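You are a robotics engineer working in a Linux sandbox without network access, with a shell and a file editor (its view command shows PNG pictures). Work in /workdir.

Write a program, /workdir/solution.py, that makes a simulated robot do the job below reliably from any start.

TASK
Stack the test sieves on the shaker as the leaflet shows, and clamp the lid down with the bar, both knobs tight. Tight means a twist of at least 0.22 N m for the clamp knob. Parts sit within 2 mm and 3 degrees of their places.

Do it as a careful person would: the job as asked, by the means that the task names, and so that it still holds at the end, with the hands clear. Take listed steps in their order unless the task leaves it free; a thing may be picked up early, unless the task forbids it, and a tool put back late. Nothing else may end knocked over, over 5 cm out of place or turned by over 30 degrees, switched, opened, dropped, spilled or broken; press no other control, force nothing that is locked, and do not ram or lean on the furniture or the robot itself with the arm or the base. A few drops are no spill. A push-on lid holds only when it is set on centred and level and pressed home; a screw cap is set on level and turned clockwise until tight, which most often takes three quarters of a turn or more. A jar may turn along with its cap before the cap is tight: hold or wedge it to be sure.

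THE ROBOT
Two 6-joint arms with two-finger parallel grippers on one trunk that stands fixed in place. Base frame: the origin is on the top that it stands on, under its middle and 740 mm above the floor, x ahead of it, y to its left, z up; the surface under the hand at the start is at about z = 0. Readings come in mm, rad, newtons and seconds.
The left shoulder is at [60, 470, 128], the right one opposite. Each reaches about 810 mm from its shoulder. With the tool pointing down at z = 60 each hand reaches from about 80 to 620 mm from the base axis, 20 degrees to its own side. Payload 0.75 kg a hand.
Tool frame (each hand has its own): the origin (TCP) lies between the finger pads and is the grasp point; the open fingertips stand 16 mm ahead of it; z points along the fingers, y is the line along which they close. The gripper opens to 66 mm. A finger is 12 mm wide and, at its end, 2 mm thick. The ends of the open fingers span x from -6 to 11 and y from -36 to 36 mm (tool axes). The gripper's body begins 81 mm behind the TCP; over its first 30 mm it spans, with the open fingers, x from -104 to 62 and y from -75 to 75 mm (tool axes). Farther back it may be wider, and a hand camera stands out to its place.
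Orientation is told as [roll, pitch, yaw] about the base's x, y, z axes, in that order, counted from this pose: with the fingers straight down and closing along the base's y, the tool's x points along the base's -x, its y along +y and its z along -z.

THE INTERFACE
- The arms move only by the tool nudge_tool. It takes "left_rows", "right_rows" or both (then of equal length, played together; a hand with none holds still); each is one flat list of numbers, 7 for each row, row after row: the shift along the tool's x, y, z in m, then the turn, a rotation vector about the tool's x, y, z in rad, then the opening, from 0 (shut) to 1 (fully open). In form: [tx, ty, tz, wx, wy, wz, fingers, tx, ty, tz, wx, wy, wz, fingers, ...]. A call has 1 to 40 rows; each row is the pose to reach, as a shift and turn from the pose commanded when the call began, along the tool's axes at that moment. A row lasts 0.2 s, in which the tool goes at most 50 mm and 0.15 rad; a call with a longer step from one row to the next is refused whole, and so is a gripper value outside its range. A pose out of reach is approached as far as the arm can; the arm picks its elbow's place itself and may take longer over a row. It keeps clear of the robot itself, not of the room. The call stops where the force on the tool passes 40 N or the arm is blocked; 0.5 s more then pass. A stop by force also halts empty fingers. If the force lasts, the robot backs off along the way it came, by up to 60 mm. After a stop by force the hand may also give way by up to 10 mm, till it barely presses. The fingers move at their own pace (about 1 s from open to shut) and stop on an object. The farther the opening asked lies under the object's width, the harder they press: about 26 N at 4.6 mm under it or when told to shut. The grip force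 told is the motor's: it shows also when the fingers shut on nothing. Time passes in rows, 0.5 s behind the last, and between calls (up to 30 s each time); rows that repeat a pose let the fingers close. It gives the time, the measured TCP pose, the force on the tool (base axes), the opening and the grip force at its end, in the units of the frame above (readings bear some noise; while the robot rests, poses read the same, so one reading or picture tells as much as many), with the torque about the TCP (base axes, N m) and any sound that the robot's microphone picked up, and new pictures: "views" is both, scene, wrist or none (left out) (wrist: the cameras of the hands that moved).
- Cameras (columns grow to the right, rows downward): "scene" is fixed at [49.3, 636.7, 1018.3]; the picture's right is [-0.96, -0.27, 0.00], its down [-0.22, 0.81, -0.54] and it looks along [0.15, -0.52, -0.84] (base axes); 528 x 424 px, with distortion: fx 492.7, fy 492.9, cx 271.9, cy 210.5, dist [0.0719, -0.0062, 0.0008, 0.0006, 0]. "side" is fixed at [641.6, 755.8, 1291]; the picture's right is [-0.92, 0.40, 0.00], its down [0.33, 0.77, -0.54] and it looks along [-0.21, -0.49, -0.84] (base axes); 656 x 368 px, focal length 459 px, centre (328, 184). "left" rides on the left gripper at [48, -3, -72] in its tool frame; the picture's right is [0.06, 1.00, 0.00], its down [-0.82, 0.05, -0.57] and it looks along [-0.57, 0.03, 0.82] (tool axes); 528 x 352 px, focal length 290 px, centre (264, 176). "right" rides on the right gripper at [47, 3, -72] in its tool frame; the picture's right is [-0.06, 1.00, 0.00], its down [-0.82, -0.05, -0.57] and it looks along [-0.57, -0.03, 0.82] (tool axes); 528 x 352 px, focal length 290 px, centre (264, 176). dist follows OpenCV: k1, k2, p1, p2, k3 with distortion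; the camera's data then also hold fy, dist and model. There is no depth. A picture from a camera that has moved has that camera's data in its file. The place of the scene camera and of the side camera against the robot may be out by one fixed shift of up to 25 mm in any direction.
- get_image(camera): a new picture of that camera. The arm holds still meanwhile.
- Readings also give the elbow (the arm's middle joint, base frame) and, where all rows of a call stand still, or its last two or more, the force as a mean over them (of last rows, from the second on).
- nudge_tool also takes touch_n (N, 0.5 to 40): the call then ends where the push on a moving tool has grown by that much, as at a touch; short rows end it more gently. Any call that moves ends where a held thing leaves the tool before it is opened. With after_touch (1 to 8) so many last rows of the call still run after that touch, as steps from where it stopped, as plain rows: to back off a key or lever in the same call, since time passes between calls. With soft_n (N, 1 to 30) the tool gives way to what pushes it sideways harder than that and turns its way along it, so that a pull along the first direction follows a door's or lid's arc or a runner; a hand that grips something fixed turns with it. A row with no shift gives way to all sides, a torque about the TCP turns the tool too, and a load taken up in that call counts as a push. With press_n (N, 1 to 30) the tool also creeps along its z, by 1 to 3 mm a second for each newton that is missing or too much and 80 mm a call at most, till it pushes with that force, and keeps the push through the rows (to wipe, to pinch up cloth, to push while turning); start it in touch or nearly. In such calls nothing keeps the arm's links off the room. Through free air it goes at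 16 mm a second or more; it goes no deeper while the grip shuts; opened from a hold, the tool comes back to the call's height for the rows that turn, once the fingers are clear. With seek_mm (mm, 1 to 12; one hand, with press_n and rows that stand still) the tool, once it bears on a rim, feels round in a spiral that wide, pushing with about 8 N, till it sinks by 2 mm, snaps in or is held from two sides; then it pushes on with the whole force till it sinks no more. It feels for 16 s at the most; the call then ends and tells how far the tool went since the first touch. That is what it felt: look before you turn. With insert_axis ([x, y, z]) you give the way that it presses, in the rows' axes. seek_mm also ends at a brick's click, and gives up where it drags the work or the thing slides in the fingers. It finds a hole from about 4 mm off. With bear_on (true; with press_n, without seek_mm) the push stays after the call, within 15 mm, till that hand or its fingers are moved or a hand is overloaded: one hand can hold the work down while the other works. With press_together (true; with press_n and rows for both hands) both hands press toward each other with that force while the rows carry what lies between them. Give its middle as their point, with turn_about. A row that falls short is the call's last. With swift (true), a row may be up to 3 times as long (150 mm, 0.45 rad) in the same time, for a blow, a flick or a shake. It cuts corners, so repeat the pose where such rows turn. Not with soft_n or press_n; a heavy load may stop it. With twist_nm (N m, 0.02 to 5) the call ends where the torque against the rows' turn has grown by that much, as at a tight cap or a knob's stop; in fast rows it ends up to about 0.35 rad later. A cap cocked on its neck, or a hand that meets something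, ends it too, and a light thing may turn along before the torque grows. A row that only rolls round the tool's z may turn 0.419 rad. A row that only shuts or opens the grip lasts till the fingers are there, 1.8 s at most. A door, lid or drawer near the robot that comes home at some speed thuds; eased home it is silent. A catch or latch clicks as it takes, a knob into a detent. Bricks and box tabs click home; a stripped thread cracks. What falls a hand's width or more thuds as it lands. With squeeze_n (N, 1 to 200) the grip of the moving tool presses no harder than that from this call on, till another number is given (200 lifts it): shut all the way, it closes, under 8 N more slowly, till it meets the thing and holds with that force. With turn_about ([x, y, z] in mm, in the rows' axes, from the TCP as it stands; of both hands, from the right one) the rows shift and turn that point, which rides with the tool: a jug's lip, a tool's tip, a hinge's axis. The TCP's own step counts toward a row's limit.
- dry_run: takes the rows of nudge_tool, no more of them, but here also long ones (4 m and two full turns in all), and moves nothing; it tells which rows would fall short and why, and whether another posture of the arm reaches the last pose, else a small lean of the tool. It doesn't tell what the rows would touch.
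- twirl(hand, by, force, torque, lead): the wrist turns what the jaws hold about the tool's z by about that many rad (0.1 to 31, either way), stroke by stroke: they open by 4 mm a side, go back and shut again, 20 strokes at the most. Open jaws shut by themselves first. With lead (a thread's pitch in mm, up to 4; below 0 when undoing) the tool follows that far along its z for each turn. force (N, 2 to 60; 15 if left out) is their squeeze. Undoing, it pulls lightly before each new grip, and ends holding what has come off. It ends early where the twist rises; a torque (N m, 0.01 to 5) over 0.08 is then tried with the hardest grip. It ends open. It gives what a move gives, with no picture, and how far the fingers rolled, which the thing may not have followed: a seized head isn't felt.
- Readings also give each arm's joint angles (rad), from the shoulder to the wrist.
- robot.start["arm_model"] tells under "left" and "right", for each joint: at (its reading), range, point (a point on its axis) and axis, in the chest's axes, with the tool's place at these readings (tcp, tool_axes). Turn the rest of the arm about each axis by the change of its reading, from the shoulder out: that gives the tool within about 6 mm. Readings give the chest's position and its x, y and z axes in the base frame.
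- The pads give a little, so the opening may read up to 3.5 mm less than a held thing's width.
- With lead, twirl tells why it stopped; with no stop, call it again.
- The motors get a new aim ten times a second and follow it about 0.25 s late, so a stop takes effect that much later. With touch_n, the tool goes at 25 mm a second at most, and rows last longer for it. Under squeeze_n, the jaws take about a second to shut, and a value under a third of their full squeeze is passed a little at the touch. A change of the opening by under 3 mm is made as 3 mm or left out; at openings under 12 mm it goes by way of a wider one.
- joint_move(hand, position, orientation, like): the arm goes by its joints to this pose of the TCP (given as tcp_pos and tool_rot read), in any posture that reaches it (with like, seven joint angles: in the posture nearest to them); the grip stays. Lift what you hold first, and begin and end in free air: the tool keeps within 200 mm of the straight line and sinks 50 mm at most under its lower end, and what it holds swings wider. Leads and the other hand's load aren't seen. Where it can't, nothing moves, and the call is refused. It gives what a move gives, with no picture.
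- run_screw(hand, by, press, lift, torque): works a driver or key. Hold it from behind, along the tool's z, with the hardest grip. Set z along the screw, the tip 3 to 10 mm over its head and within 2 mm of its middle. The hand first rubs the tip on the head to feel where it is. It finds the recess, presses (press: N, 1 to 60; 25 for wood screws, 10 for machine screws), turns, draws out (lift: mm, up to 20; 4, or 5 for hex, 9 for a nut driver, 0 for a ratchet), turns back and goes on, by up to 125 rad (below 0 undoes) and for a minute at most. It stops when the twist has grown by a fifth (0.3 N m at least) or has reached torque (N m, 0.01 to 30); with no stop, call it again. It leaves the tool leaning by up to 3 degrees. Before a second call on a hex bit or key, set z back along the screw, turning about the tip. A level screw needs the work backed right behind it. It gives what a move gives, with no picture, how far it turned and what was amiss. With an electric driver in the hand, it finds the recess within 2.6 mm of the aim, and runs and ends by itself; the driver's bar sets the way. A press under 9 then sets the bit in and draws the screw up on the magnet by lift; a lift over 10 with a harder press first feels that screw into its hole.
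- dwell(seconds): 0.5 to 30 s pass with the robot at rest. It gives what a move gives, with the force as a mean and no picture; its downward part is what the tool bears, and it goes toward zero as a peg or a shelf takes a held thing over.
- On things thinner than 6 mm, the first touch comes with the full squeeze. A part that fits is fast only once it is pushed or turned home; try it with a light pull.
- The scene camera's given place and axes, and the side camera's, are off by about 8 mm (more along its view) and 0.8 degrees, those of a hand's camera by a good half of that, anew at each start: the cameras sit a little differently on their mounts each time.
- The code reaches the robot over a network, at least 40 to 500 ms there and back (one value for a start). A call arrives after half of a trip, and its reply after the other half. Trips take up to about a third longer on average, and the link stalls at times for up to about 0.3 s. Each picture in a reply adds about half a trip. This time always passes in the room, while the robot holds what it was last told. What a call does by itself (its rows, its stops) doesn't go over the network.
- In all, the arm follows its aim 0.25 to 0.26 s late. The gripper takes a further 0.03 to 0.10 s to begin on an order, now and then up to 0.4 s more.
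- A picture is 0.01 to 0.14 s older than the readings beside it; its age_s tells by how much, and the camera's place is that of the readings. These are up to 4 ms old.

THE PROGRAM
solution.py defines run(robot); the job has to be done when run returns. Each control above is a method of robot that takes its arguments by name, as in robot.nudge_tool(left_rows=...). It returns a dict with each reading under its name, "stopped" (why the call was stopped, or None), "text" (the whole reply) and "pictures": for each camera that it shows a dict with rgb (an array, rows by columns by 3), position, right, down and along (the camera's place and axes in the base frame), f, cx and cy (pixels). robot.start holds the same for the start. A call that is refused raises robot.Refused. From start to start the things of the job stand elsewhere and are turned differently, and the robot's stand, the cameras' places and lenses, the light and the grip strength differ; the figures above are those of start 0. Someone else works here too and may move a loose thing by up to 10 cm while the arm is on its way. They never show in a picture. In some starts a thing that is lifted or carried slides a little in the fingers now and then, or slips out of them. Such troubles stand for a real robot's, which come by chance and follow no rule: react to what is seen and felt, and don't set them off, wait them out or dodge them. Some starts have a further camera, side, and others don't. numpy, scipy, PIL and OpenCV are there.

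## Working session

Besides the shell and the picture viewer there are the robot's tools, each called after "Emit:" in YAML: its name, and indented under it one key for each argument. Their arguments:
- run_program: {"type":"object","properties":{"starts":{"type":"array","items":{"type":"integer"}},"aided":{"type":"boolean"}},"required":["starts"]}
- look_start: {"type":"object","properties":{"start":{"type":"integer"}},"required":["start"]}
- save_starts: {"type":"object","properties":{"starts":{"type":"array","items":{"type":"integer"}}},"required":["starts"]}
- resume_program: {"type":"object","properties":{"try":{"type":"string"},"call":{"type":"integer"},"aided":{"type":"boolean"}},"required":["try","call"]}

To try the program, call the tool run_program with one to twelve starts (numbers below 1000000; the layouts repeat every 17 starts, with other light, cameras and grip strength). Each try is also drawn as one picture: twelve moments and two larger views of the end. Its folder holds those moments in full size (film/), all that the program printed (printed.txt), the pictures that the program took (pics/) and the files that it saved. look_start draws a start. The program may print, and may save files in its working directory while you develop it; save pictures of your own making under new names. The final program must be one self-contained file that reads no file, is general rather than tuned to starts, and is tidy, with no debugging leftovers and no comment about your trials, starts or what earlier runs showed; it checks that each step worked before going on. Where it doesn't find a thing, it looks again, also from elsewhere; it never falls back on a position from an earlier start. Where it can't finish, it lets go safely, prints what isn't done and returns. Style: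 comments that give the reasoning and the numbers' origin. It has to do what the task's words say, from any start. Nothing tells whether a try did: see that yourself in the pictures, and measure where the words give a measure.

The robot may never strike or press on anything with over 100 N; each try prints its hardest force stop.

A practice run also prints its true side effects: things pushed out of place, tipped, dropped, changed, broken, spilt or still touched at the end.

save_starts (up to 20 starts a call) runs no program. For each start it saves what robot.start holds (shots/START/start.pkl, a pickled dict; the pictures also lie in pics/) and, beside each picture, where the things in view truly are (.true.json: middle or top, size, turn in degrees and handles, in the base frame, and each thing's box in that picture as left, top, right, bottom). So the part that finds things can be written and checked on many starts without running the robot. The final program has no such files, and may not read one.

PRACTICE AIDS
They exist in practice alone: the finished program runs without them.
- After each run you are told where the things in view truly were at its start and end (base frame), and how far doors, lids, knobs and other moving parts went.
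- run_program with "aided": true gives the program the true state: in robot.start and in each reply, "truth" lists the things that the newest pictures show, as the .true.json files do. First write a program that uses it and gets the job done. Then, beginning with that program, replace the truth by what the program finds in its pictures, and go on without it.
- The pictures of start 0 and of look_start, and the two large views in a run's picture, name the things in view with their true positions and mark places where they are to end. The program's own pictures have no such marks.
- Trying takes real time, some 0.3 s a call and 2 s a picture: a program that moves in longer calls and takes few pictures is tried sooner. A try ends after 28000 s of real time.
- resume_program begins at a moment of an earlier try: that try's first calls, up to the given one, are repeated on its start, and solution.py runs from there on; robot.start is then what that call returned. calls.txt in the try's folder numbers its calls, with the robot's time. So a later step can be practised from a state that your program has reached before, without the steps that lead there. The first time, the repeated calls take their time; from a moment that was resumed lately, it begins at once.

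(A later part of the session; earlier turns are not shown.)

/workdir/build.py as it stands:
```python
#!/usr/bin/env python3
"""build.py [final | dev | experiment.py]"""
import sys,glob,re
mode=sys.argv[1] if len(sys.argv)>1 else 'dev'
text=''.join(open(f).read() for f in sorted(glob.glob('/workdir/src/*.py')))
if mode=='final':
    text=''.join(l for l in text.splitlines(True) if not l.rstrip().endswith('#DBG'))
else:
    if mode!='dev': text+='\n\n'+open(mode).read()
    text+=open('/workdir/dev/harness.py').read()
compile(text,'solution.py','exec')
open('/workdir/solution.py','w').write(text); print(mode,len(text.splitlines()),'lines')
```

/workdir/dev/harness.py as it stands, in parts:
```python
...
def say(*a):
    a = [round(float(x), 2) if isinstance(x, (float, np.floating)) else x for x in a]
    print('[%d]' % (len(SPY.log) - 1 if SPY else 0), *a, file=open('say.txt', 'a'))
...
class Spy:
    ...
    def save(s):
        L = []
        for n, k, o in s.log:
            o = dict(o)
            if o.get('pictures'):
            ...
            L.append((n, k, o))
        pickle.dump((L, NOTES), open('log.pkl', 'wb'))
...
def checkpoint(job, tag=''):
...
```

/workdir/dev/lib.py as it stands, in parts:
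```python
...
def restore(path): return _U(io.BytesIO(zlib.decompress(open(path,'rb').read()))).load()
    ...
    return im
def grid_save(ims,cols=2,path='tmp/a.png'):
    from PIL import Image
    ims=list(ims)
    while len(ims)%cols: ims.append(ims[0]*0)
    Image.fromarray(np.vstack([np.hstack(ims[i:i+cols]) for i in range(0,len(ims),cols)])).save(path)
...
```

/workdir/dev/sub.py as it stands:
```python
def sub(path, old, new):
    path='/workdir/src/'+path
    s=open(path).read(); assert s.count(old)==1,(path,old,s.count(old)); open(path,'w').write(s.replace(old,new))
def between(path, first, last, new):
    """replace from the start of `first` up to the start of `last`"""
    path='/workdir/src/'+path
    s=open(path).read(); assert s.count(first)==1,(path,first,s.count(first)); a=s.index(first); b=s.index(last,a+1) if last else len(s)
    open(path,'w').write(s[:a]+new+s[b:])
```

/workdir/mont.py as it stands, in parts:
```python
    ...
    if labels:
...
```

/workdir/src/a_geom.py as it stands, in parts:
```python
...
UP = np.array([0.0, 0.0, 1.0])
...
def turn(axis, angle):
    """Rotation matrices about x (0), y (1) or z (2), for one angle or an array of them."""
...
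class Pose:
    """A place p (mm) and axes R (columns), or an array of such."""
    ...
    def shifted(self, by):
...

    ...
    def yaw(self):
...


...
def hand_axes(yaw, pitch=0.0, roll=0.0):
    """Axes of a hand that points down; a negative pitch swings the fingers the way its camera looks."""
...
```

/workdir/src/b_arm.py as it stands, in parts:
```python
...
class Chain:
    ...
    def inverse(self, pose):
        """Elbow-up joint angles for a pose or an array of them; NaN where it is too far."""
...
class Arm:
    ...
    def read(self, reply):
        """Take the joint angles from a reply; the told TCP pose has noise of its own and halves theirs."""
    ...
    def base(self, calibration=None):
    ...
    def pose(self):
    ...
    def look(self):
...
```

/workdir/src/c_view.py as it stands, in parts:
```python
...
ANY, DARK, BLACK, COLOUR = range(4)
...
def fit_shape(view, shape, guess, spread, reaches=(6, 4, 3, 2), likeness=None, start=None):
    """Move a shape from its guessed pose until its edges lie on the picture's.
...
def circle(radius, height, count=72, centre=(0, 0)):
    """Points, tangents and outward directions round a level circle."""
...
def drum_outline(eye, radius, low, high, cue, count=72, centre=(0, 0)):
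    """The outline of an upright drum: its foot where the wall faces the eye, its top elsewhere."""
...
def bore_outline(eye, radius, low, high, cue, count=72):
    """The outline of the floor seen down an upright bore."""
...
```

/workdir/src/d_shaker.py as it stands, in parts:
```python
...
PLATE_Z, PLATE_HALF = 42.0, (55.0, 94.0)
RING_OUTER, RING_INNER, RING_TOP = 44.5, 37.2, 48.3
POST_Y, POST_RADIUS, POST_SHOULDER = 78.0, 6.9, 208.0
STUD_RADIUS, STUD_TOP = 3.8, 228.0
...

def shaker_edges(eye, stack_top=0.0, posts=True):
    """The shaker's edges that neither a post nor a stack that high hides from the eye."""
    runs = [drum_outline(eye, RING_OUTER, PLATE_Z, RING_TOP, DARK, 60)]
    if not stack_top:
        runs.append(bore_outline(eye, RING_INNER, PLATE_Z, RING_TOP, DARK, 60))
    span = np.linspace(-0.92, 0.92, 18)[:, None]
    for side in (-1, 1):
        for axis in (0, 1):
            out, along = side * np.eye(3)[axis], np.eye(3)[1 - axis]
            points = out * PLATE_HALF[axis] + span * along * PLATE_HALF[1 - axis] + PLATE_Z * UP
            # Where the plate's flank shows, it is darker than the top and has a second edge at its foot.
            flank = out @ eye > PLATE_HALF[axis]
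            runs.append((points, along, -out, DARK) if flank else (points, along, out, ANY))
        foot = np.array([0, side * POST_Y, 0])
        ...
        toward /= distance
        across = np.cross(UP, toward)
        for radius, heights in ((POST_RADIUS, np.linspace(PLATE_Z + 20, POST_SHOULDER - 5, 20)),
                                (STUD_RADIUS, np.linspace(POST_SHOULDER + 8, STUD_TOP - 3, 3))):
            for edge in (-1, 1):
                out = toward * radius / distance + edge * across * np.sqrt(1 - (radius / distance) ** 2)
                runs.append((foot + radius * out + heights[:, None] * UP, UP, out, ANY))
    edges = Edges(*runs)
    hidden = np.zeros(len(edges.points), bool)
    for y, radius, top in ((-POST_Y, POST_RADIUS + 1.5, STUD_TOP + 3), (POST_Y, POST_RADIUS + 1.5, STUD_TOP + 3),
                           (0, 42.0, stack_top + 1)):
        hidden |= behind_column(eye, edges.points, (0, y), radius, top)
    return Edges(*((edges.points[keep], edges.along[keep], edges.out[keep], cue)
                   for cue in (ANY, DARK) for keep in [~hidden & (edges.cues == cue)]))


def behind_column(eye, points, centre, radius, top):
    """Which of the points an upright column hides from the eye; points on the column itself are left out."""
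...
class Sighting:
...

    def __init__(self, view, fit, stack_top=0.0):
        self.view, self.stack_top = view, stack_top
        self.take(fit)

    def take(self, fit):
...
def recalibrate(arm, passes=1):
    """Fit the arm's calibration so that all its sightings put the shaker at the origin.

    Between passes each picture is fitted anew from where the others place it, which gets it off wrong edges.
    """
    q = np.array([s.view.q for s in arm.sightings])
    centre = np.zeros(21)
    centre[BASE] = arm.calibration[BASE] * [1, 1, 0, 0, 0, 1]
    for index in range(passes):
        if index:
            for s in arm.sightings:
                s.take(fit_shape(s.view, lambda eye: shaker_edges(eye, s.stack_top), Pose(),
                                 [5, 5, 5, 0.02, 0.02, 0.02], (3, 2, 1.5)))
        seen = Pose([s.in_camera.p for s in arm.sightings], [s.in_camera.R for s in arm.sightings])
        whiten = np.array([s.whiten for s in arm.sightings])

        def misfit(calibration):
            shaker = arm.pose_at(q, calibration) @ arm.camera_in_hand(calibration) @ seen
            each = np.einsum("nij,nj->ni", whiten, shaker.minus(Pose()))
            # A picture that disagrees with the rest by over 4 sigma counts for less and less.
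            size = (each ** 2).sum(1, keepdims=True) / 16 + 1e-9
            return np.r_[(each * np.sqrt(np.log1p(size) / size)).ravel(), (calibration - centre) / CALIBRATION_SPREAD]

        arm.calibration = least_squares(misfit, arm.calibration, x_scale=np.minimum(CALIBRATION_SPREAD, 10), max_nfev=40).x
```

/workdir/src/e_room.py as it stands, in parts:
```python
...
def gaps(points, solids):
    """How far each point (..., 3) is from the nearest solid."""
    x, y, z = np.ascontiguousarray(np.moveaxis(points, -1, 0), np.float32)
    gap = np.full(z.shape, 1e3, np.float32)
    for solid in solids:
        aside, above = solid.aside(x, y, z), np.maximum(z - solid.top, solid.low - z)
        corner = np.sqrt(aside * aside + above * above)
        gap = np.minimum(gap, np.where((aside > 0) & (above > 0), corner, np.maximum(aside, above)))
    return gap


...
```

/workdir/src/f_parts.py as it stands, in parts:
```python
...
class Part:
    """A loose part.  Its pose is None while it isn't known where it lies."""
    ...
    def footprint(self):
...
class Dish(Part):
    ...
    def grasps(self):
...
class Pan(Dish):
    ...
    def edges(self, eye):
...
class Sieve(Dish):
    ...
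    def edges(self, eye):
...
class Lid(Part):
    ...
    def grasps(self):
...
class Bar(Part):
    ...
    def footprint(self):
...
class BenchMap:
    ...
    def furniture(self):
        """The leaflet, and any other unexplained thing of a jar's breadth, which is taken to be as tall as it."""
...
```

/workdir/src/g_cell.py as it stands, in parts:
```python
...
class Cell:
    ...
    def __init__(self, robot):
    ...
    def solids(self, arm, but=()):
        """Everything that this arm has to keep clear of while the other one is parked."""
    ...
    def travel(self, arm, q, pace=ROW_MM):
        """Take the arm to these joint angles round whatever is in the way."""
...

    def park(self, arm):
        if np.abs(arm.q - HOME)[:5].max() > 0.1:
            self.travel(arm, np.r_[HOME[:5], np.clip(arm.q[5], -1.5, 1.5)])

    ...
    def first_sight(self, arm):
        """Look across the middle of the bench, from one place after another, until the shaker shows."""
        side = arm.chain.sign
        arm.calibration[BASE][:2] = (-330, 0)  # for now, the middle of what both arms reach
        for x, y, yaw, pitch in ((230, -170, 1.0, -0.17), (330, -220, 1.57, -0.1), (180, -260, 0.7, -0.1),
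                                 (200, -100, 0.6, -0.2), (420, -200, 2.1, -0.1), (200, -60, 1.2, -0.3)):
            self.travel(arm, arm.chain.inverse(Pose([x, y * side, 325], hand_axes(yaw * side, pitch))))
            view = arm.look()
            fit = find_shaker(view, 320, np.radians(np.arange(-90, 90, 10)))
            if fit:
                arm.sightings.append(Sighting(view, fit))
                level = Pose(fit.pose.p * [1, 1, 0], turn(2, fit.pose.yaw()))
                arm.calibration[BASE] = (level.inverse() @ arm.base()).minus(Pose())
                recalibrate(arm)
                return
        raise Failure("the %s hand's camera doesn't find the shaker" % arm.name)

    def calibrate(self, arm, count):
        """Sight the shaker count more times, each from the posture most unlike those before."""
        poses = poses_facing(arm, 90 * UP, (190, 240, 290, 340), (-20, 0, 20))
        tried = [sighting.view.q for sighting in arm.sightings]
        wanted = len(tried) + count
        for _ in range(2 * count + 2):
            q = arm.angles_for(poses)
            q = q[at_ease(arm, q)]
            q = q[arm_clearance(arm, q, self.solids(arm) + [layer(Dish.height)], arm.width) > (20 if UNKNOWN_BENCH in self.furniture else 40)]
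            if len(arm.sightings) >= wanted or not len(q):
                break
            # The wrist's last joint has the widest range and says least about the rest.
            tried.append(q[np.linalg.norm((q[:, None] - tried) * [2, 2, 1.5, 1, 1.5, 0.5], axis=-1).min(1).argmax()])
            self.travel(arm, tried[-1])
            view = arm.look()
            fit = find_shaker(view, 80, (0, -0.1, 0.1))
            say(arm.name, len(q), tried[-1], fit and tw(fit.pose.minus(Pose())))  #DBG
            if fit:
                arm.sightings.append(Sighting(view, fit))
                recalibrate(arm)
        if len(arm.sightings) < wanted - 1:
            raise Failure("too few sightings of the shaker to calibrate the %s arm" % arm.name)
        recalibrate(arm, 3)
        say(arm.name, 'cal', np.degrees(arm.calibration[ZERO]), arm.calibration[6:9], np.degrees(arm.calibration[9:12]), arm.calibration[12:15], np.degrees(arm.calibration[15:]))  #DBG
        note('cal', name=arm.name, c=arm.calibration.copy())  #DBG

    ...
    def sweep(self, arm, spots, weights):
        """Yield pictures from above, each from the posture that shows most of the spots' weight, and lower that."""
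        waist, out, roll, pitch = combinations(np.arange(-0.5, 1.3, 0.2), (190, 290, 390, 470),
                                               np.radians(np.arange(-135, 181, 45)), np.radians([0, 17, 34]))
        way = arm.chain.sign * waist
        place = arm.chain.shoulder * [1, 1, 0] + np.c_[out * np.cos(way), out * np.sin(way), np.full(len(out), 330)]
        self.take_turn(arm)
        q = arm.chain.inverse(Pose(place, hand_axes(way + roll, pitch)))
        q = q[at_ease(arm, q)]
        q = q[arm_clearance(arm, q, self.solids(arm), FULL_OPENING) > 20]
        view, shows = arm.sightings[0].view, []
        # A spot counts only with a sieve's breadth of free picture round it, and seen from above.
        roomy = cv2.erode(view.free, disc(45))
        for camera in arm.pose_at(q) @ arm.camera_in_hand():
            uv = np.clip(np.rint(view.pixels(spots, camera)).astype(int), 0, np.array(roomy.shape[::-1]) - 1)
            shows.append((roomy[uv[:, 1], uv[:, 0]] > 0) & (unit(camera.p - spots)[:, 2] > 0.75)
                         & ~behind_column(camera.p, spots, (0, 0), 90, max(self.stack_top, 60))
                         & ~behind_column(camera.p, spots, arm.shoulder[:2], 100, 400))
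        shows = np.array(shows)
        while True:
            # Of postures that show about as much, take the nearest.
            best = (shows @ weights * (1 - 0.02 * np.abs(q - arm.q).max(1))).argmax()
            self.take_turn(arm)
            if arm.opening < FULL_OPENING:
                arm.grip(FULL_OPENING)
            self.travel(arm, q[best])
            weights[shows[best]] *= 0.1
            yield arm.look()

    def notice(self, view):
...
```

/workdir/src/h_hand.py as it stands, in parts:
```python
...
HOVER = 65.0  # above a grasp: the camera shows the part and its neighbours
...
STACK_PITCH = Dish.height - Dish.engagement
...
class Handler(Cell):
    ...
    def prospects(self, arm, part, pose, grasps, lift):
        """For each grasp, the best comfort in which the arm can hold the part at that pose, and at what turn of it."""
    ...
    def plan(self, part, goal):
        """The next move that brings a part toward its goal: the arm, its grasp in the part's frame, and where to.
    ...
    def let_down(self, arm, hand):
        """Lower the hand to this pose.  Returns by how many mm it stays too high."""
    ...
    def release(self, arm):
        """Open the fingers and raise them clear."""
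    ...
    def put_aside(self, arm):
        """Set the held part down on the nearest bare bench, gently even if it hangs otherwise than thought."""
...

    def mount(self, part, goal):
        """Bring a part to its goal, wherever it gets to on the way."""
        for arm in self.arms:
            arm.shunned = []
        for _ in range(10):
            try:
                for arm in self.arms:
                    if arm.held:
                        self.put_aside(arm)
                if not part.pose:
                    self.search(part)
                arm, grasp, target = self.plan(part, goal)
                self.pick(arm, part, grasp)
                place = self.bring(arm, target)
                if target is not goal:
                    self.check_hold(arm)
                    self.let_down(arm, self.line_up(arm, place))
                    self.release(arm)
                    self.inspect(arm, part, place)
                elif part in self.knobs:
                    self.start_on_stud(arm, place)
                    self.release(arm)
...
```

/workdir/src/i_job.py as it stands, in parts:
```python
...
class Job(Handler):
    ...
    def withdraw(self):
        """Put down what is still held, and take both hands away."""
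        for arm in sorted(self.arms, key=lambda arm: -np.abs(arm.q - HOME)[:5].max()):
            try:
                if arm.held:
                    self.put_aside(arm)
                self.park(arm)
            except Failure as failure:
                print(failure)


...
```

```bash
cd /workdir; cp -r src tmp/src_027; python - <<'E'
exec(open('/workdir/dev/sub.py').read())
sub('d_shaker.py','''def shaker_edges(eye, stack_top=0.0, posts=True):
    """The shaker's edges that neither a post nor a stack that high hides from the eye."""
    runs = [drum_outline(eye, RING_OUTER, PLATE_Z, RING_TOP, DARK, 60)]
    if not stack_top:
        runs.append(bore_outline(eye, RING_INNER, PLATE_Z, RING_TOP, DARK, 60))
''','''def shaker_edges(eye, posts=True):
    """The empty shaker's edges that no post hides from the eye."""
    runs = [drum_outline(eye, RING_OUTER, PLATE_Z, RING_TOP, DARK, 60),
            bore_outline(eye, RING_INNER, PLATE_Z, RING_TOP, DARK, 60)]
''')
sub('d_shaker.py','''    hidden = np.zeros(len(edges.points), bool)
    for y, radius, top in ((-POST_Y, POST_RADIUS + 1.5, STUD_TOP + 3), (POST_Y, POST_RADIUS + 1.5, STUD_TOP + 3),
                           (0, 42.0, stack_top + 1)):
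        hidden |= behind_column(eye, edges.points, (0, y), radius, top)
''','''    hidden = np.any([behind_column(eye, edges.points, (0, y), POST_RADIUS + 1.5, STUD_TOP + 3)
                     for y in (-POST_Y, POST_Y)], 0)
''')
sub('d_shaker.py','''    def __init__(self, view, fit, stack_top=0.0):
        self.view, self.stack_top = view, stack_top
''','''    def __init__(self, view, fit):
        self.view = view
''')
sub('d_shaker.py','''                s.take(fit_shape(s.view, lambda eye: shaker_edges(eye, s.stack_top), Pose(),
                                 [5, 5, 5, 0.02, 0.02, 0.02], (3, 2, 1.5)))
''','''                s.take(fit_shape(s.view, shaker_edges, Pose(), [5, 5, 5, 0.02, 0.02, 0.02], (3, 2, 1.5)))
''')
sub('g_cell.py','''    def park(self, arm):
''','''    def look_from(self, arm, q):
        """A picture from these joint angles or, if the arm is held up, from wherever it has got to."""
        try:
            self.travel(arm, q)
        except Setback as setback:
            print(setback)
            say('SETBACK', setback)  #DBG
        return arm.look()

    def park(self, arm):
''')
sub('g_cell.py','''            self.travel(arm, arm.chain.inverse(Pose([x, y * side, 325], hand_axes(yaw * side, pitch))))
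            view = arm.look()
''','''            view = self.look_from(arm, arm.chain.inverse(Pose([x, y * side, 325], hand_axes(yaw * side, pitch))))
''')
sub('g_cell.py','''            self.travel(arm, tried[-1])
            view = arm.look()
''','''            view = self.look_from(arm, tried[-1])
''')
sub('g_cell.py','''            self.travel(arm, q[best])
            weights[shows[best]] *= 0.1
            yield arm.look()
''','''            weights[shows[best]] *= 0.1
            yield self.look_from(arm, q[best])
''')
sub('i_job.py','''            try:
                if arm.held:
                    self.put_aside(arm)
                self.park(arm)
            except Failure as failure:
                print(failure)
''','''            for move in (self.put_aside, self.let_go_here, self.park):
                try:
                    if arm.held or move == self.park:
                        move(arm)
                except Failure as failure:
                    print(failure)
''')
sub('i_job.py','''    except Failure as failure:
        checkpoint(job, 'failure')  #DBG
''','''    except Exception as failure:  # whatever the cause, the hands still have to let go and come away
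        checkpoint(job, 'failure'); say(traceback.format_exc())  #DBG
''')
sub('h_hand.py','''    def mount(self, part, goal):
''','''    def let_go_here(self, arm):
        """The last resort: lower the held part in short steps until something bears it, and let go."""
        while self.let_down(arm, arm.pose.shifted(-8 * UP)) < 4:
            pass
        self.release(arm)

    def mount(self, part, goal):
''')
E
./build.py dev; ls runs | grep -E "^02[3-7]" | tr '\n' ' '
```

```text
dev 2044 lines
023_start1 023_start3 023_start4 023_start5 023_start6 023_start7 023_start8 023_start9 024_start10 024_start11 024_start12 024_start13 024_start3 024_start6 024_start8 024_start9 025_start0 026_start19 026_start20 026_start25 026_start26 026_start27 026_start31 026_start32 026_start33 027_start17 027_start18 027_start21 027_start22 027_start25 027_start26 027_start31 027_start32 
```

```bash
cd /workdir; python - <<'E'
exec(open('/workdir/dev/sub.py').read())
sub('i_job.py','''            for move in (self.put_aside, self.let_go_here, self.park):
                try:
                    if arm.held or move == self.park:
                        move(arm)
                except Failure as failure:
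                    print(failure)
''','''            try:
                if arm.held:
                    self.let_go(arm)
                self.park(arm)
            except Failure as failure:
                print(failure)
''')
sub('h_hand.py','''    def let_go_here(self, arm):
        """The last resort: lower the held part in short steps until something bears it, and let go."""
        while self.let_down(arm, arm.pose.shifted(-8 * UP)) < 4:
            pass
        self.release(arm)
''','''    def let_go(self, arm):
        """Put the held part aside or, failing that, lower it where it is until something bears it."""
        try:
            self.put_aside(arm)
        except Failure as failure:
            print(failure)
        while arm.held:
            if self.let_down(arm, arm.pose.shifted(-8 * UP)) > 4:
                self.release(arm)
''')
E
./build.py dev
cat > dev/t_plan.py <<'E'
# move each part at random by up to 100 mm and see whether a plan exists
exec(open('dev/lib.py').read())
K,N_=int(sys.argv[1]),int(sys.argv[2]); reps=int(sys.argv[3])
runs={}
for d in sorted(glob.glob('runs/02[3-9]_*')+glob.glob('runs/03*_*')):
    cs=sorted(glob.glob(d+'/ckpt_*.z'),key=lambda s:int(s.split('_')[-1][:-2]))
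    if len(cs)>3: runs[int(d.split('start')[1])%17]=cs[0]
rng=np.random.default_rng(K)
for lay in sorted(runs)[K::N_]:
    for rep in range(reps):
        c=restore(runs[lay]); c.__class__=Job
        for a in c.arms: a.shunned=[]
        goals=[Pose([0,0,PLATE_Z+i*STACK_PITCH]) for i in range(8)]+[Pose([0,0,POST_SHOULDER])]
        ks=sorted(c.knobs,key=lambda k:-k.pose.p[1]); goals+=[Pose([0,POST_Y,STUD_TOP]),Pose([0,-POST_Y,STUD_TOP])]
        out=[]
        for part,goal in zip(c.dishes+[c.lid,c.bar]+ks,goals):
            p0=part.pose; part.gape=Part.gape
            for _ in range(50):
                ang=rng.uniform(0,6.3); r=rng.uniform(40,100)
                p=Pose(p0.p*[1,1,0]+[r*np.cos(ang),r*np.sin(ang),0],p0.R@turn(2,rng.uniform(-.3,.3)) if part is c.bar else p0.R)
                if gaps(p(part.footprint())+5*UP,c.solids(c.arms[0],but=[part])).min()>16: break
            part.pose=p
            c.map.bare[gaps(c.map.grid,part.solids())<15]=1
            n=0
            try:
                while n<4:
                    arm,grasp,target=c.plan(part,goal); n+=1
                    if target is goal: break
                    part.pose=target
                out.append(str(n))
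            except Failure as e:
                b=c.arms[0].base().inverse()(p.p[None])[0]
                out.append('[%s FAIL at base %s out %s]'%(part.name,b[:2].round(),[round(np.linalg.norm((p.p-a.shoulder)[:2])) for a in c.arms]))
            part.pose,part.placed=goal,True
        print(lay,' '.join(out),flush=True)
E
export OMP_NUM_THREADS=1; (timeout 550 python dev/t_plan.py 0 2 6 > tmp/p0.txt 2>&1 &  timeout 550 python dev/t_plan.py 1 2 6 > tmp/p1.txt 2>&1; wait); cat tmp/p0.txt tmp/p1.txt
```

```text
dev 2048 lines
0 1 1 [yellow sieve FAIL at base [  17. -317.] out [788, 164]] 1 1 1 1 1 1 1 1
0 1 1 [yellow sieve FAIL at base [  26. -321.] out [791, 157]] 1 1 1 1 1 1 1 1
0 1 1 1 1 1 1 1 1 1 1 1
0 1 1 1 1 1 1 1 1 1 1 1
0 1 1 1 1 1 1 1 1 1 1 1
0 1 1 1 1 1 1 1 1 1 1 1
2 1 1 1 1 1 1 1 1 1 1 1
2 1 1 1 1 1 1 1 1 1 1 1
2 1 1 1 1 1 1 1 1 1 1 1
2 1 1 1 1 1 1 1 1 1 1 1
2 1 1 1 1 1 1 1 1 1 1 1
2 1 1 1 1 1 1 1 1 1 1 1
4 1 1 1 1 1 1 1 1 1 1 2
4 1 1 1 1 1 1 1 1 1 1 1
4 1 1 1 1 1 1 1 1 1 1 2
4 1 1 1 1 1 1 1 1 1 1 2
4 1 1 1 1 1 1 1 1 1 1 1
4 1 1 1 1 1 1 1 1 [bar FAIL at base [ 655. -358.] out [1019, 588]] 1 1
6 1 1 1 1 1 1 1 2 3 1 1
6 1 1 1 1 1 1 1 2 2 1 1
6 1 1 1 1 1 1 1 2 2 1 1
6 1 1 1 1 1 1 1 2 2 1 1
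6 1 1 1 1 1 1 1 2 2 1 1
6 1 1 1 1 2 1 1 2 2 1 1
8 1 [purple sieve FAIL at base [ 16. 128.] out [345, 599]] 1 1 1 1 1 1 1 1 1
8 1 [purple sieve FAIL at base [ -3. 167.] out [309, 639]] 1 1 1 1 1 1 1 1 1
8 1 [purple sieve FAIL at base [ -9. 173.] out [305, 645]] 1 1 1 1 1 1 [bar FAIL at base [ 438. -139.] out [716, 521]] 1 1
8 1 1 1 1 1 1 1 1 1 1 1
8 1 [purple sieve FAIL at base [-40. 132.] out [352, 608]] 1 1 1 1 1 1 1 1 1
8 1 [purple sieve FAIL at base [-26. 158.] out [324, 632]] 1 1 1 1 1 1 1 1 1
10 1 1 1 1 2 1 1 2 1 1 1
10 1 1 1 1 2 1 1 2 2 1 1
10 1 1 1 1 2 1 1 2 2 [knob FAIL at base [ -4. 272.] out [207, 745]] 1
10 1 1 1 1 2 1 1 2 2 [knob FAIL at base [-20. 335.] out [156, 809]] 1
10 1 1 1 1 2 1 1 2 2 [knob FAIL at base [-55. 297.] out [207, 775]] 1
10 1 1 1 1 1 1 1 2 2 [knob FAIL at base [-34. 236.] out [251, 712]] 1
12 1 1 1 1 1 1 1 1 1 1 1
12 1 1 1 1 1 1 1 1 1 1 1
12 1 1 1 1 1 1 1 1 1 1 1
12 1 1 1 1 1 1 1 1 1 1 1
12 1 1 1 1 1 1 1 1 1 1 1
12 1 1 1 1 1 1 1 1 1 1 1
14 1 1 1 1 1 1 1 1 1 1 1
14 1 1 1 1 1 1 1 1 1 1 1
14 1 1 1 1 1 1 1 1 1 1 1
14 1 1 1 1 1 1 1 1 [bar FAIL at base [ 540. -302.] out [909, 525]] 1 1
14 1 1 1 1 1 1 1 1 1 1 1
14 1 1 1 1 1 1 1 1 1 1 1
16 1 1 1 1 1 1 1 2 2 1 1
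16 1 1 1 1 1 1 1 2 2 1 1
16 1 1 1 1 1 1 1 2 2 1 1
16 1 1 1 1 1 1 1 2 2 1 1
16 1 1 1 1 1 1 1 2 2 1 1
16 1 1 1 1 1 1 1 2 2 1 1
1 1 1 1 1 1 1 1 1 1 1 2
1 1 1 1 1 1 1 1 1 1 1 2
1 1 1 1 1 1 1 1 1 1 1 2
1 1 1 1 1 1 1 1 1 1 1 2
1 1 1 1 1 1 1 1 1 1 1 2
1 1 1 1 1 1 1 1 1 1 1 2
3 1 1 1 1 2 1 1 1 2 1 1
3 1 1 1 1 1 1 1 2 2 1 1
3 1 1 1 1 2 1 1 1 2 1 1
3 1 1 1 1 2 1 1 2 2 1 1
3 1 1 1 1 2 1 1 2 2 1 1
3 1 1 1 1 2 1 1 2 2 1 1
5 1 1 1 1 1 1 1 1 1 1 1
5 1 1 1 1 1 1 1 1 2 1 1
5 1 1 1 1 1 1 1 1 [bar FAIL at base [435. -32.] out [627, 570]] 1 1
5 1 1 1 1 1 1 1 1 1 1 1
5 1 1 1 1 1 1 1 1 1 1 1
5 1 1 1 1 1 1 1 1 1 1 1
7 1 1 1 1 1 1 1 2 2 1 1
7 1 1 1 1 2 1 1 2 2 1 1
7 1 1 1 1 2 1 1 2 2 1 1
7 1 1 1 1 1 1 1 2 2 1 1
7 1 1 1 1 1 1 1 2 2 1 1
7 1 1 1 1 2 1 1 2 2 1 1
9 1 1 1 1 2 1 1 2 2 1 1
9 1 1 1 1 2 1 1 2 2 1 1
9 1 1 1 1 2 1 1 2 2 1 1
9 1 1 1 1 2 1 1 2 2 1 1
9 1 1 1 1 2 1 1 2 2 1 1
9 [pan FAIL at base [  10. -107.] out [580, 364]] 1 1 1 2 1 1 2 2 1 1
11 [pan FAIL at base [  3. 110.] out [364, 583]] 1 1 1 1 1 1 1 2 1 1
11 1 1 1 1 1 1 1 1 2 1 1
11 1 1 1 1 1 1 1 1 [bar FAIL at base [ 372. -344.] out [871, 340]] 1 1
11 1 1 1 1 1 1 1 1 2 1 1
11 1 1 1 1 1 1 1 1 2 1 1
11 1 1 1 1 1 1 1 1 [bar FAIL at base [ 295. -283.] out [789, 303]] 1 1
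13 1 1 1 1 1 1 1 1 2 1 1
13 1 1 1 1 1 1 1 1 2 1 1
13 1 1 1 1 1 1 1 1 2 1 1
13 1 1 1 1 1 1 1 1 2 1 1
13 1 1 1 1 2 1 1 1 2 1 1
13 1 1 1 1 1 1 1 1 2 1 1
15 1 1 1 1 1 1 1 1 1 1 2
15 1 1 1 1 1 1 1 1 1 1 2
15 1 1 1 1 1 1 1 1 1 1 2
15 1 1 1 1 1 1 1 1 1 1 2
15 1 1 1 1 1 1 1 1 1 1 2
15 1 1 1 1 1 1 1 1 1 1 2
```

```bash
cd /workdir; for f in $(grep -l "not where it was" runs/02*/say.txt); do echo == $f; grep -v "share.*iv" $f | grep -B4 -A6 "not where it was" | grep -E "found|pick|gone" | cut -c1-120 | head -5; done; python - <<'E'
exec(open('dev/lib.py').read())
runs={}
for d in sorted(glob.glob('runs/02[3-9]_*')):
    cs=sorted(glob.glob(d+'/ckpt_*.z'),key=lambda s:int(s.split('_')[-1][:-2]))
    if len(cs)>3: runs[int(d.split('start')[1])%17]=cs[0]
im=np.full((800,1400,3),255,np.uint8)
def px(p): return (int(700-p[1]),int(720-p[0]))
cols=[(128,128,128),(150,0,200),(220,200,0),(0,0,255),(255,0,0),(0,160,0),(255,128,0),(0,200,200),(0,0,0),(0,0,0),(0,0,0)]
for lay,f in runs.items():
    c=restore(f); B=c.arms[0].base().inverse()
    for p,col in zip(c.parts,cols):
        if p is c.bar:
            e=B(p.pose(np.array([[0,-95,0],[0,95,0]]))); cv2.line(im,px(e[0]),px(e[1]),col,2); cv2.putText(im,str(lay),px(e[0]),0,0.45,col,1)
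        else: cv2.circle(im,px(B(p.pose.p[None])[0]),5 if p in c.knobs else 10,col,2)
    cv2.drawMarker(im,px(B(np.zeros((1,3)))[0]),(255,0,255),0,20,2)
    t=c.furniture[-1]
    if isinstance(t,Tent):
        e=B(t.back.inverse()(np.array([[0,-210,0],[0,210,0]]))); cv2.line(im,px(e[0]),px(e[1]),(200,200,255),1)
for p,r in (((0,0),48),((60,470),105),((60,-470),105)): cv2.circle(im,px(p),r,(90,90,90),2)
from PIL import Image; Image.fromarray(im).resize((1050,600)).save('tmp/a.png')
E
```

```text
== runs/021_start4/say.txt
[213]   pick red sieve None None
[219]    found red sieve [-174.54   98.17   -1.1 ] 0.07
[222]   pick red sieve [-0.57 -2.03  0.12  0.02  0.11  0.  ] [-175.11   96.14   -0.98]
[226]   pick red sieve [-0.48  0.01  0.44 -0.01 -0.05  0.  ] [-175.6    96.15   -0.54]
[276]   pick orange sieve None None
== runs/021_start9/say.txt
[114]    gone purple sieve
[114]   pick purple sieve None None
[117]    found purple sieve [ 29.79 218.41  -1.84] 0.04
[120]   pick purple sieve [ 1.61  0.03  0.66 -0.06 -0.09  0.  ] [ 31.4  218.44  -1.18]
[122]   pick purple sieve [-0.59  0.21  1.09  0.18  0.26 -0.  ] [ 30.82 218.65  -0.09]
== runs/023_start3/say.txt
[157]   pick blue sieve [-0.75 -1.69  0.9   0.05 -0.09 -0.  ] [244.38 391.38   0.34]
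[161]    gone blue sieve
[161]   pick blue sieve None None
[164]    found blue sieve [183.19 445.43  -1.73] 0.15
[167]   pick blue sieve [-0.63  0.88  2.17 -0.07 -0.16  0.  ] [182.55 446.31   0.44]
== runs/023_start6/say.txt
[339]   pick bar None None
[342]    found bar [ 191.69 -341.35    3.35] 4.18
[345]   pick bar None None
[348]    found bar [ 191.67 -341.03    3.43] 4.33
[351]   pick bar None None
== runs/023_start8/say.txt
[294]    found bar [ 133.84 -211.57   60.33] 28.27
[298]   pick bar None None
[304]    found bar [ 131.   -188.04   50.49] 22.77
[308]   pick bar None None
[328]    found bar [ 131.96 -186.25    4.33] 4.6
== runs/023_start9/say.txt
[332]   pick bar None None
[337]    found bar [ 113.63 -405.06    6.99] 2.51
[340]   pick bar [-0.2  -0.35  5.19  0.46 -1.49  1.6 ] [ 113.43 -405.41   12.18]
[342]   pick bar None None
[347]    found bar [ 113.06 -405.12    7.46] 2.61
== runs/024_start13/say.txt
[194]   pick red sieve [ 0.07  1.    0.88 -0.07 -0.03 -0.  ] [ -69.42 -248.13   -0.27]
[196]   pick red sieve None None
[202]    found red sieve [-105.53 -284.11   -2.35] 0.04
[207]   pick red sieve [-1.72  0.5   1.66 -0.13 -0.02 -0.  ] [-107.25 -283.61   -0.69]
== runs/024_start3/say.txt
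[267]   pick green sieve [-0.93  0.06  0.69  0.12  0.01  0.  ] [  7.19 409.29  -0.24]
[269]    gone green sieve
[269]   pick green sieve None None
[272]    found green sieve [-53.67 480.89  -1.37] 0.09
[275]   pick green sieve [-0.9   0.21  0.88  0.15  0.06  0.  ] [-54.57 481.1   -0.5 ]
== runs/024_start9/say.txt
[111]   pick purple sieve [ 2.87  2.2  -0.14  0.01  0.02  0.  ] [116.26 218.17  -0.64]
[115]    gone purple sieve
[115]   pick purple sieve None None
[118]    found purple sieve [ 47.22 225.54  -1.51] 0.04
[121]   pick purple sieve [ 1.5  -0.6   0.94 -0.05 -0.06  0.  ] [ 48.73 224.94  -0.57]
== runs/026_start19/say.txt
[88]   pick pan None None
[92]    found pan [141.65 -20.6    0.01] 0.1
[96]   pick pan [-0.65 -0.8  -1.43  0.08  0.11  0.  ] [141.   -21.4   -1.42]
[99]   pick pan [ 0.4   0.37  1.03 -0.04 -0.05 -0.  ] [141.4  -21.03  -0.39]
== runs/026_start33/say.txt
[295]   pick bar None None
[298]    found bar [ 156.6  -330.55    9.6 ] 0.91
[302]   pick bar [ 0.6   2.58 -0.2   3.25 -0.19 -0.17] [ 157.2  -327.97    9.4 ]
[304]   pick bar [-0.48 -0.51  0.87  0.64  1.7   0.18] [ 156.72 -328.48   10.27]
== runs/027_start21/say.txt
[286]   pick bar None None
[290]    found bar [ 238.95 -316.44   -1.28] 1.24
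[294]   pick bar [-3.03 -0.16  5.61 -0.25 -0.23 -0.06] [ 235.91 -316.6     4.33]
[296]   pick bar [-0.4  -0.03 -0.64 -0.05  0.35  0.04] [ 235.51 -316.63    3.68]
== runs/027_start22/say.txt
[111]    gone purple sieve
[111]   pick purple sieve None None
[114]    found purple sieve [237.71 326.47  -1.11] 0.11
[117]   pick purple sieve [-0.58  0.18  0.81 -0.02 -0.11  0.  ] [237.14 326.65  -0.3 ]
[121]   pick purple sieve [ 0.43 -0.19  0.82  0.07 -0.07  0.  ] [237.57 326.46   0.52]
```

View /workdir/tmp/a.png

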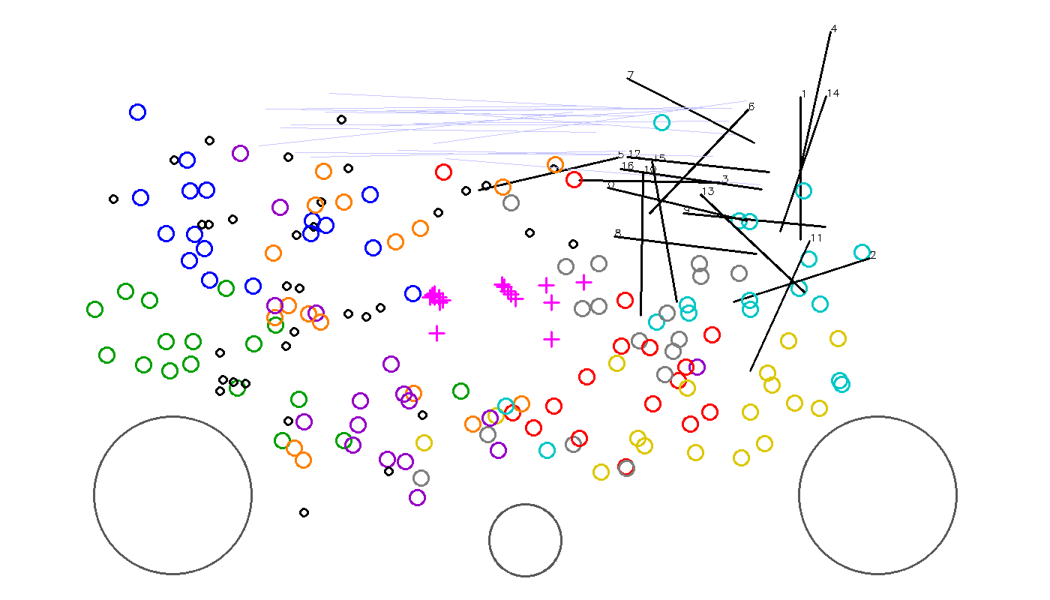

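```bash
cd /workdir; cat > tmp/p2.py <<'E'
exec(open('dev/lib.py').read())
runs={}
for d in sorted(glob.glob('runs/02[3-9]_*')+glob.glob('runs/03*_*')):
    cs=sorted(glob.glob(d+'/ckpt_*.z'),key=lambda s:int(s.split('_')[-1][:-2]))
    if len(cs)>3: runs[int(d.split('start')[1])%17]=cs[0]
K=int(sys.argv[1]); rng=np.random.default_rng(K+5)
for lay in sorted(runs)[K::2]:
    c=restore(runs[lay]); c.__class__=Job
    for a in c.arms: a.shunned=[]
    for i,p in enumerate(c.dishes+[c.lid]):
        c.map.bare[gaps(c.map.grid,p.solids())<15]=1
        p.pose,p.placed=Pose([0,0,PLATE_Z+i*STACK_PITCH]),True
    part=c.bar; p0=part.pose; goal=Pose([0,0,POST_SHOULDER]); out=[]
    for rep in range(14):
        part.gape=Part.gape
        for _ in range(50):
            ang=rng.uniform(0,6.3); r=rng.uniform(40,100)
            p=Pose(p0.p*[1,1,0]+[r*np.cos(ang),r*np.sin(ang),0],p0.R@turn(2,rng.uniform(-1.6,1.6)))
            if gaps(p(part.footprint())+5*UP,c.solids(c.arms[0],but=[part])).min()>16: break
        part.pose=p; n=0
        try:
            while n<4:
                arm,grasp,target=c.plan(part,goal); n+=1
                if target is goal: break
                part.pose=target
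            out.append(str(n))
        except Failure as e:
            b=c.arms[0].base().inverse()(p.p[None])[0]
            tk=[c.prospects(a,part,part.pose,part.grasps(),HOVER)[0].max().round(1) for a in c.arms]
            near=[(type(s).__name__,round(s.top),gaps(p(part.footprint())+5*UP,[s]).min().round()) for s in c.solids(c.arms[0],but=[part])]
            out.append('\n   FAIL n=%d base %s yaw %d take %s near %s\n'%(n,b[:2].round(),np.degrees(p.yaw()),tk,sorted(near,key=lambda x:x[2])[:2]))
    print(lay,' '.join(out).replace('np.float64','').replace('np.float32',''),flush=True)
E
export OMP_NUM_THREADS=1; (timeout 550 python tmp/p2.py 0 > tmp/p0.txt 2>&1 &  timeout 550 python tmp/p2.py 1 > tmp/p1.txt 2>&1; wait); cat tmp/p0.txt tmp/p1.txt | grep -v "^ *$"
```

```text
0 1 1 1 1 1 1 1 1 1 1 1 1 1 1
2 1 1 1 1 1 1 1 1 1 1 1 1 1 1
4 1 1 1 1 1 1 1 1 1 1 1 
   FAIL n=0 base [ 653. -367.] yaw 72 take [(-104.5), (-0.6)] near [('Tent', 265, (42.0)), ('Patches', 265, (201.0))]
 1 1
6 2 2 2 2 2 2 2 2 2 2 2 2 2 2
8 1 1 1 1 
   FAIL n=0 base [ 435. -228.] yaw 178 take [(-104.5), (-12.0)] near [('Tent', 265, (19.0)), ('Prism', 19, (62.0))]
 1 1 1 1 
   FAIL n=0 base [ 421. -289.] yaw 171 take [(-104.5), (-2.4)] near [('Tent', 265, (22.0)), ('Prism', 42, (99.0))]
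 1 1 1 1
10 2 2 2 2 2 2 2 2 2 2 2 2 1 2
12 1 1 1 1 1 1 1 1 1 1 1 1 1 1
14 1 1 1 1 1 1 1 1 1 1 1 1 1 1
16 2 2 2 2 2 2 2 2 2 2 2 2 2 2
1 1 1 1 1 1 1 1 1 1 1 1 1 
   FAIL n=0 base [ 543. -337.] yaw 81 take [(-104.5), (-7.4)] near [('Tent', 265, (18.0)), ('Patches', 265, (145.0))]
 1
3 2 2 2 2 2 2 2 2 2 2 2 2 2 2
5 2 2 2 
   FAIL n=0 base [501.  67.] yaw 8 take [(-11.7), (-104.5)] near [('Tent', 265, (18.0)), ('Prism', 42, (75.0))]
 1 1 
   FAIL n=0 base [ 492. -131.] yaw -7 take [(-104.5), (-3.0)] near [('Tent', 265, (28.0)), ('Prism', 42, (80.0))]
   FAIL n=0 base [490. -92.] yaw 4 take [(-104.5), (-7.7)] near [('Tent', 265, (35.0)), ('Prism', 42, (67.0))]
 1 1 1 
   FAIL n=0 base [490.   9.] yaw -2 take [(-12.2), (-7.7)] near [('Tent', 265, (36.0)), ('Prism', 42, (72.0))]
 1 1
7 2 2 2 2 3 2 2 2 
   FAIL n=0 base [ 672. -211.] yaw -144 take [(-104.5), (-104.5)] near [('Tent', 265, (62.0)), ('Patches', 265, (76.0))]
 2 2 2 2 3
9 2 2 2 2 2 2 2 2 2 2 2 2 2 2
11 2 2 2 2 2 2 2 2 2 2 2 2 2 2
13 2 2 2 2 2 2 2 2 2 2 2 2 2 2
15 1 1 1 1 1 1 1 1 1 1 1 1 1 1
```

Emit:
run_program:
  starts: [34,35,36,37,38,39,40,41,42,43,44,45]
  aided: false

```text
start 34: the simulator could not run this start; take another

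start 35: the simulator could not run this start; take another

start 36: the simulator could not run this start; take another

start 37: the program ran to its end; ended at 674 s after 211 calls; force stops 0; side effects: none; picture: runs/028_start37/film.png
truly, at the start (base frame, mm): sieve pan middle [363.0, -58.0, 14.0], turned 179.0 degrees; test sieve middle [105.0, 158.0, 14.0], turned 76.0 degrees; test sieve middle [165.0, 38.0, 14.0], turned 121.0 degrees; test sieve middle [572.0, 511.0, 14.0], turned -66.0 degrees; test sieve middle [167.0, -248.0, 14.0], turned 142.0 degrees; test sieve middle [336.0, 529.0, 14.0], turned -56.0 degrees; test sieve middle [383.0, 332.0, 14.0], turned 1.0 degrees; sieve lid middle [289.0, -177.0, 13.0], turned 7.0 degrees; clamp bar middle [473.0, -171.0, 20.0], turned -91.0 degrees; clamp knob middle [217.0, 400.0, 10.0], turned -14.0 degrees; clamp knob middle [280.0, 305.0, 10.0], turned -73.0 degrees; bar rest middle [473.0, -171.0, 7.0], turned -91.0 degrees; leaflet middle [666.0, 137.0, 133.0], turned -88.0 degrees
truly, at the end (base frame, mm): sieve pan middle [330.0, 119.0, 60.0], turned -162.0 degrees; test sieve middle [105.0, 158.0, 14.0], turned 76.0 degrees; test sieve middle [165.0, 38.0, 14.0], turned 121.0 degrees; test sieve middle [572.0, 511.0, 14.0], turned -66.0 degrees; test sieve middle [167.0, -248.0, 14.0], turned 142.0 degrees; test sieve middle [336.0, 529.0, 14.0], turned -56.0 degrees; test sieve middle [383.0, 332.0, 14.0], turned 1.0 degrees; sieve lid middle [289.0, -177.0, 13.0], turned 7.0 degrees; clamp bar middle [473.0, -171.0, 20.0], turned -91.0 degrees; clamp knob middle [217.0, 400.0, 10.0], turned -14.0 degrees; clamp knob middle [280.0, 305.0, 10.0], turned -73.0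 degrees; sealed pellet jar middle [638.0, -540.0, 63.0], turned -84.0 degrees; sealed pellet jar middle [658.0, -440.0, 63.0], turned -85.0 degrees
the pan is not where it was; trying again
Stopped: the pan is nowhere to be seen.  Not done: set the pan on; set the purple sieve on; set the yellow sieve on; set the blue sieve on; set the red sieve on; set the green sieve on; set the orange sieve on; set the lid on; lay the bar over the lid; screw the left knob down; screw the right knob down; make sure that both knobs are tight.

start 38: the program ran to its end; ended at 831 s after 305 calls; force stops 0; side effects: none; picture: runs/028_start38/film.png
truly, at the start (base frame, mm): sieve pan middle [337.0, -286.0, 14.0], turned -18.0 degrees; test sieve middle [212.0, -231.0, 14.0], turned -34.0 degrees; test sieve middle [246.0, -419.0, 14.0], turned 56.0 degrees; test sieve middle [412.0, 279.0, 14.0], turned 84.0 degrees; test sieve middle [153.0, 18.0, 14.0], turned 163.0 degrees; test sieve middle [275.0, 331.0, 14.0], turned -90.0 degrees; test sieve middle [401.0, 133.0, 14.0], turned 176.0 degrees; sieve lid middle [360.0, -455.0, 13.0], turned 176.0 degrees; clamp bar middle [563.0, -397.0, 8.0], turned -13.0 degrees; clamp knob middle [547.0, 240.0, 10.0], turned 179.0 degrees; clamp knob middle [476.0, -44.0, 10.0], turned 6.0 degrees; bar rest middle [476.0, -389.0, 7.0], turned -70.0 degrees
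truly, at the end (base frame, mm): sieve pan middle [328.0, -79.0, 56.0], turned 112.0 degrees; test sieve middle [327.0, -80.0, 76.0], turned 157.0 degrees; test sieve middle [328.0, -80.0, 96.0], turned -134.0 degrees; test sieve middle [328.0, -79.0, 116.0], turned 144.0 degrees; test sieve middle [328.0, -80.0, 136.0], turned -156.0 degrees; test sieve middle [328.0, -81.0, 156.0], turned 16.0 degrees; test sieve middle [328.0, -81.0, 176.0], turned -104.0 degrees; sieve lid middle [328.0, -80.0, 195.0], turned 21.0 degrees; clamp bar middle [563.0, -397.0, 8.0], turned -13.0 degrees; clamp knob middle [547.0, 240.0, 10.0], turned 179.0 degrees; clamp knob middle [476.0, -44.0, 10.0], turned 6.0 degrees; bar rest middle [476.0, -389.0, 7.0], turned -70.0 degrees
Stopped: neither arm can bring the bar to its place.  Not done: lay the bar over the lid; screw the left knob down; screw the right knob down; make sure that both knobs are tight.

start 39: the simulator could not run this start; take another

start 40: the simulator could not run this start; take another

start 41: the program ran to its end; ended at 1988 s after 726 calls; force stops 0; side effects: none; picture: runs/028_start41/film.png
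truly, at the start (base frame, mm): sieve pan middle [145.0, 49.0, 14.0], turned -13.0 degrees; test sieve middle [159.0, 223.0, 14.0], turned 103.0 degrees; test sieve middle [127.0, -159.0, 14.0], turned 76.0 degrees; test sieve middle [394.0, 426.0, 14.0], turned -19.0 degrees; test sieve middle [323.0, -135.0, 14.0], turned 6.0 degrees; test sieve middle [239.0, 446.0, 14.0], turned 114.0 degrees; test sieve middle [451.0, 280.0, 14.0], turned -85.0 degrees; sieve lid middle [424.0, -288.0, 13.0], turned 5.0 degrees; clamp bar middle [575.0, -222.0, 6.0], turned 63.0 degrees; clamp knob middle [467.0, 77.0, 10.0], turned 53.0 degrees; clamp knob middle [339.0, 302.0, 10.0], turned -7.0 degrees; bar rest middle [463.0, -130.0, 7.0], turned -90.0 degrees; leaflet middle [644.0, 151.0, 133.0], turned -84.0 degrees
truly, at the end (base frame, mm): sieve pan middle [328.0, 120.0, 56.0], turned -29.0 degrees; test sieve middle [328.0, 120.0, 76.0], turned -109.0 degrees; test sieve middle [328.0, 120.0, 96.0], turned -24.0 degrees; test sieve middle [328.0, 119.0, 116.0], turned -158.0 degrees; test sieve middle [328.0, 120.0, 136.0], turned -102.0 degrees; test sieve middle [328.0, 119.0, 156.0], turned 124.0 degrees; test sieve middle [328.0, 119.0, 176.0], turned -46.0 degrees; sieve lid middle [328.0, 120.0, 195.0], turned 24.0 degrees; clamp bar middle [327.0, 121.0, 214.0], turned -90.0 degrees; clamp knob middle [328.0, 42.0, 230.0], turned 42.0 degrees; clamp knob middle [328.0, 198.0, 230.0], turned 89.0 degrees; sealed pellet jar middle [638.0, -540.0, 63.0], turned -84.0 degrees; sealed pellet jar middle [658.0, -440.0, 63.0], turned -85.0 degrees
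The sieves are stacked and the lid is clamped.

start 42: the simulator could not run this start; take another

start 43: the program did not end by itself; ended at 217 s after 72 calls; force stops 0; side effects: none; picture: runs/028_start43/film.png
truly, at the start (base frame, mm): sieve pan middle [111.0, -131.0, 14.0], turned 160.0 degrees; test sieve middle [444.0, 339.0, 14.0], turned -88.0 degrees; test sieve middle [249.0, -114.0, 14.0], turned -22.0 degrees; test sieve middle [372.0, 461.0, 14.0], turned 77.0 degrees; test sieve middle [291.0, -238.0, 14.0], turned 160.0 degrees; test sieve middle [224.0, 482.0, 14.0], turned 20.0 degrees; test sieve middle [164.0, 75.0, 14.0], turned 18.0 degrees; sieve lid middle [577.0, -166.0, 13.0], turned 94.0 degrees; clamp bar middle [442.0, -286.0, 14.0], turned 87.0 degrees; clamp knob middle [504.0, 481.0, 10.0], turned -145.0 degrees; clamp knob middle [445.0, 127.0, 10.0], turned 116.0 degrees; bar rest middle [452.0, -168.0, 7.0], turned -96.0 degrees
truly, at the end (base frame, mm): sieve pan middle [111.0, -131.0, 14.0], turned 160.0 degrees; test sieve middle [444.0, 339.0, 14.0], turned -88.0 degrees; test sieve middle [249.0, -114.0, 14.0], turned -22.0 degrees; test sieve middle [372.0, 461.0, 14.0], turned 77.0 degrees; test sieve middle [291.0, -238.0, 14.0], turned 160.0 degrees; test sieve middle [224.0, 482.0, 14.0], turned 20.0 degrees; test sieve middle [164.0, 75.0, 14.0], turned 18.0 degrees; sieve lid middle [577.0, -166.0, 13.0], turned 94.0 degrees; clamp bar middle [442.0, -286.0, 14.0], turned 87.0 degrees; clamp knob middle [504.0, 481.0, 10.0], turned -145.0 degrees; clamp knob middle [445.0, 127.0, 10.0], turned 116.0 degrees; sealed pellet jar middle [638.0, -540.0, 63.0], turned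 -84.0 degrees; sealed pellet jar middle [658.0, -440.0, 63.0], turned -85.0 degrees

start 44: the program ran to its end; ended at 2318 s after 828 calls; force stops 0; side effects: none; picture: runs/028_start44/film.png
truly, at the start (base frame, mm): sieve pan middle [308.0, -83.0, 14.0], turned 84.0 degrees; test sieve middle [164.0, 41.0, 14.0], turned 145.0 degrees; test sieve middle [89.0, -103.0, 14.0], turned 103.0 degrees; test sieve middle [345.0, 356.0, 14.0], turned -179.0 degrees; test sieve middle [228.0, -219.0, 14.0], turned -82.0 degrees; test sieve middle [331.0, 494.0, 14.0], turned 118.0 degrees; test sieve middle [129.0, 304.0, 14.0], turned 11.0 degrees; sieve lid middle [421.0, -308.0, 13.0], turned 158.0 degrees; clamp bar middle [392.0, -167.0, 15.0], turned -4.0 degrees; clamp knob middle [424.0, 273.0, 10.0], turned 135.0 degrees; clamp knob middle [46.0, 293.0, 10.0], turned 91.0 degrees; bar rest middle [465.0, -117.0, 7.0], turned -92.0 degrees; leaflet middle [608.0, 65.0, 133.0], turned -91.0 degrees
truly, at the end (base frame, mm): sieve pan middle [328.0, 120.0, 56.0], turned -39.0 degrees; test sieve middle [328.0, 120.0, 76.0], turned 116.0 degrees; test sieve middle [328.0, 121.0, 96.0], turned -7.0 degrees; test sieve middle [328.0, 120.0, 116.0], turned -60.0 degrees; test sieve middle [329.0, 120.0, 136.0], turned 10.0 degrees; test sieve middle [329.0, 121.0, 156.0], turned 121.0 degrees; test sieve middle [328.0, 120.0, 176.0], turned -160.0 degrees; sieve lid middle [329.0, 120.0, 195.0], turned 178.0 degrees; clamp bar middle [328.0, 119.0, 214.0], turned -90.0 degrees; clamp knob middle [328.0, 42.0, 230.0], turned -147.0 degrees; clamp knob middle [328.0, 198.0, 230.0], turned 164.0 degrees; sealed pellet jar middle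 [638.0, -540.0, 63.0], turned -84.0 degrees; sealed pellet jar middle [658.0, -440.0, 63.0], turned -85.0 degrees
the blue sieve is not where it was; trying again
The sieves are stacked and the lid is clamped.

start 45: the simulator could not run this start; take another
```

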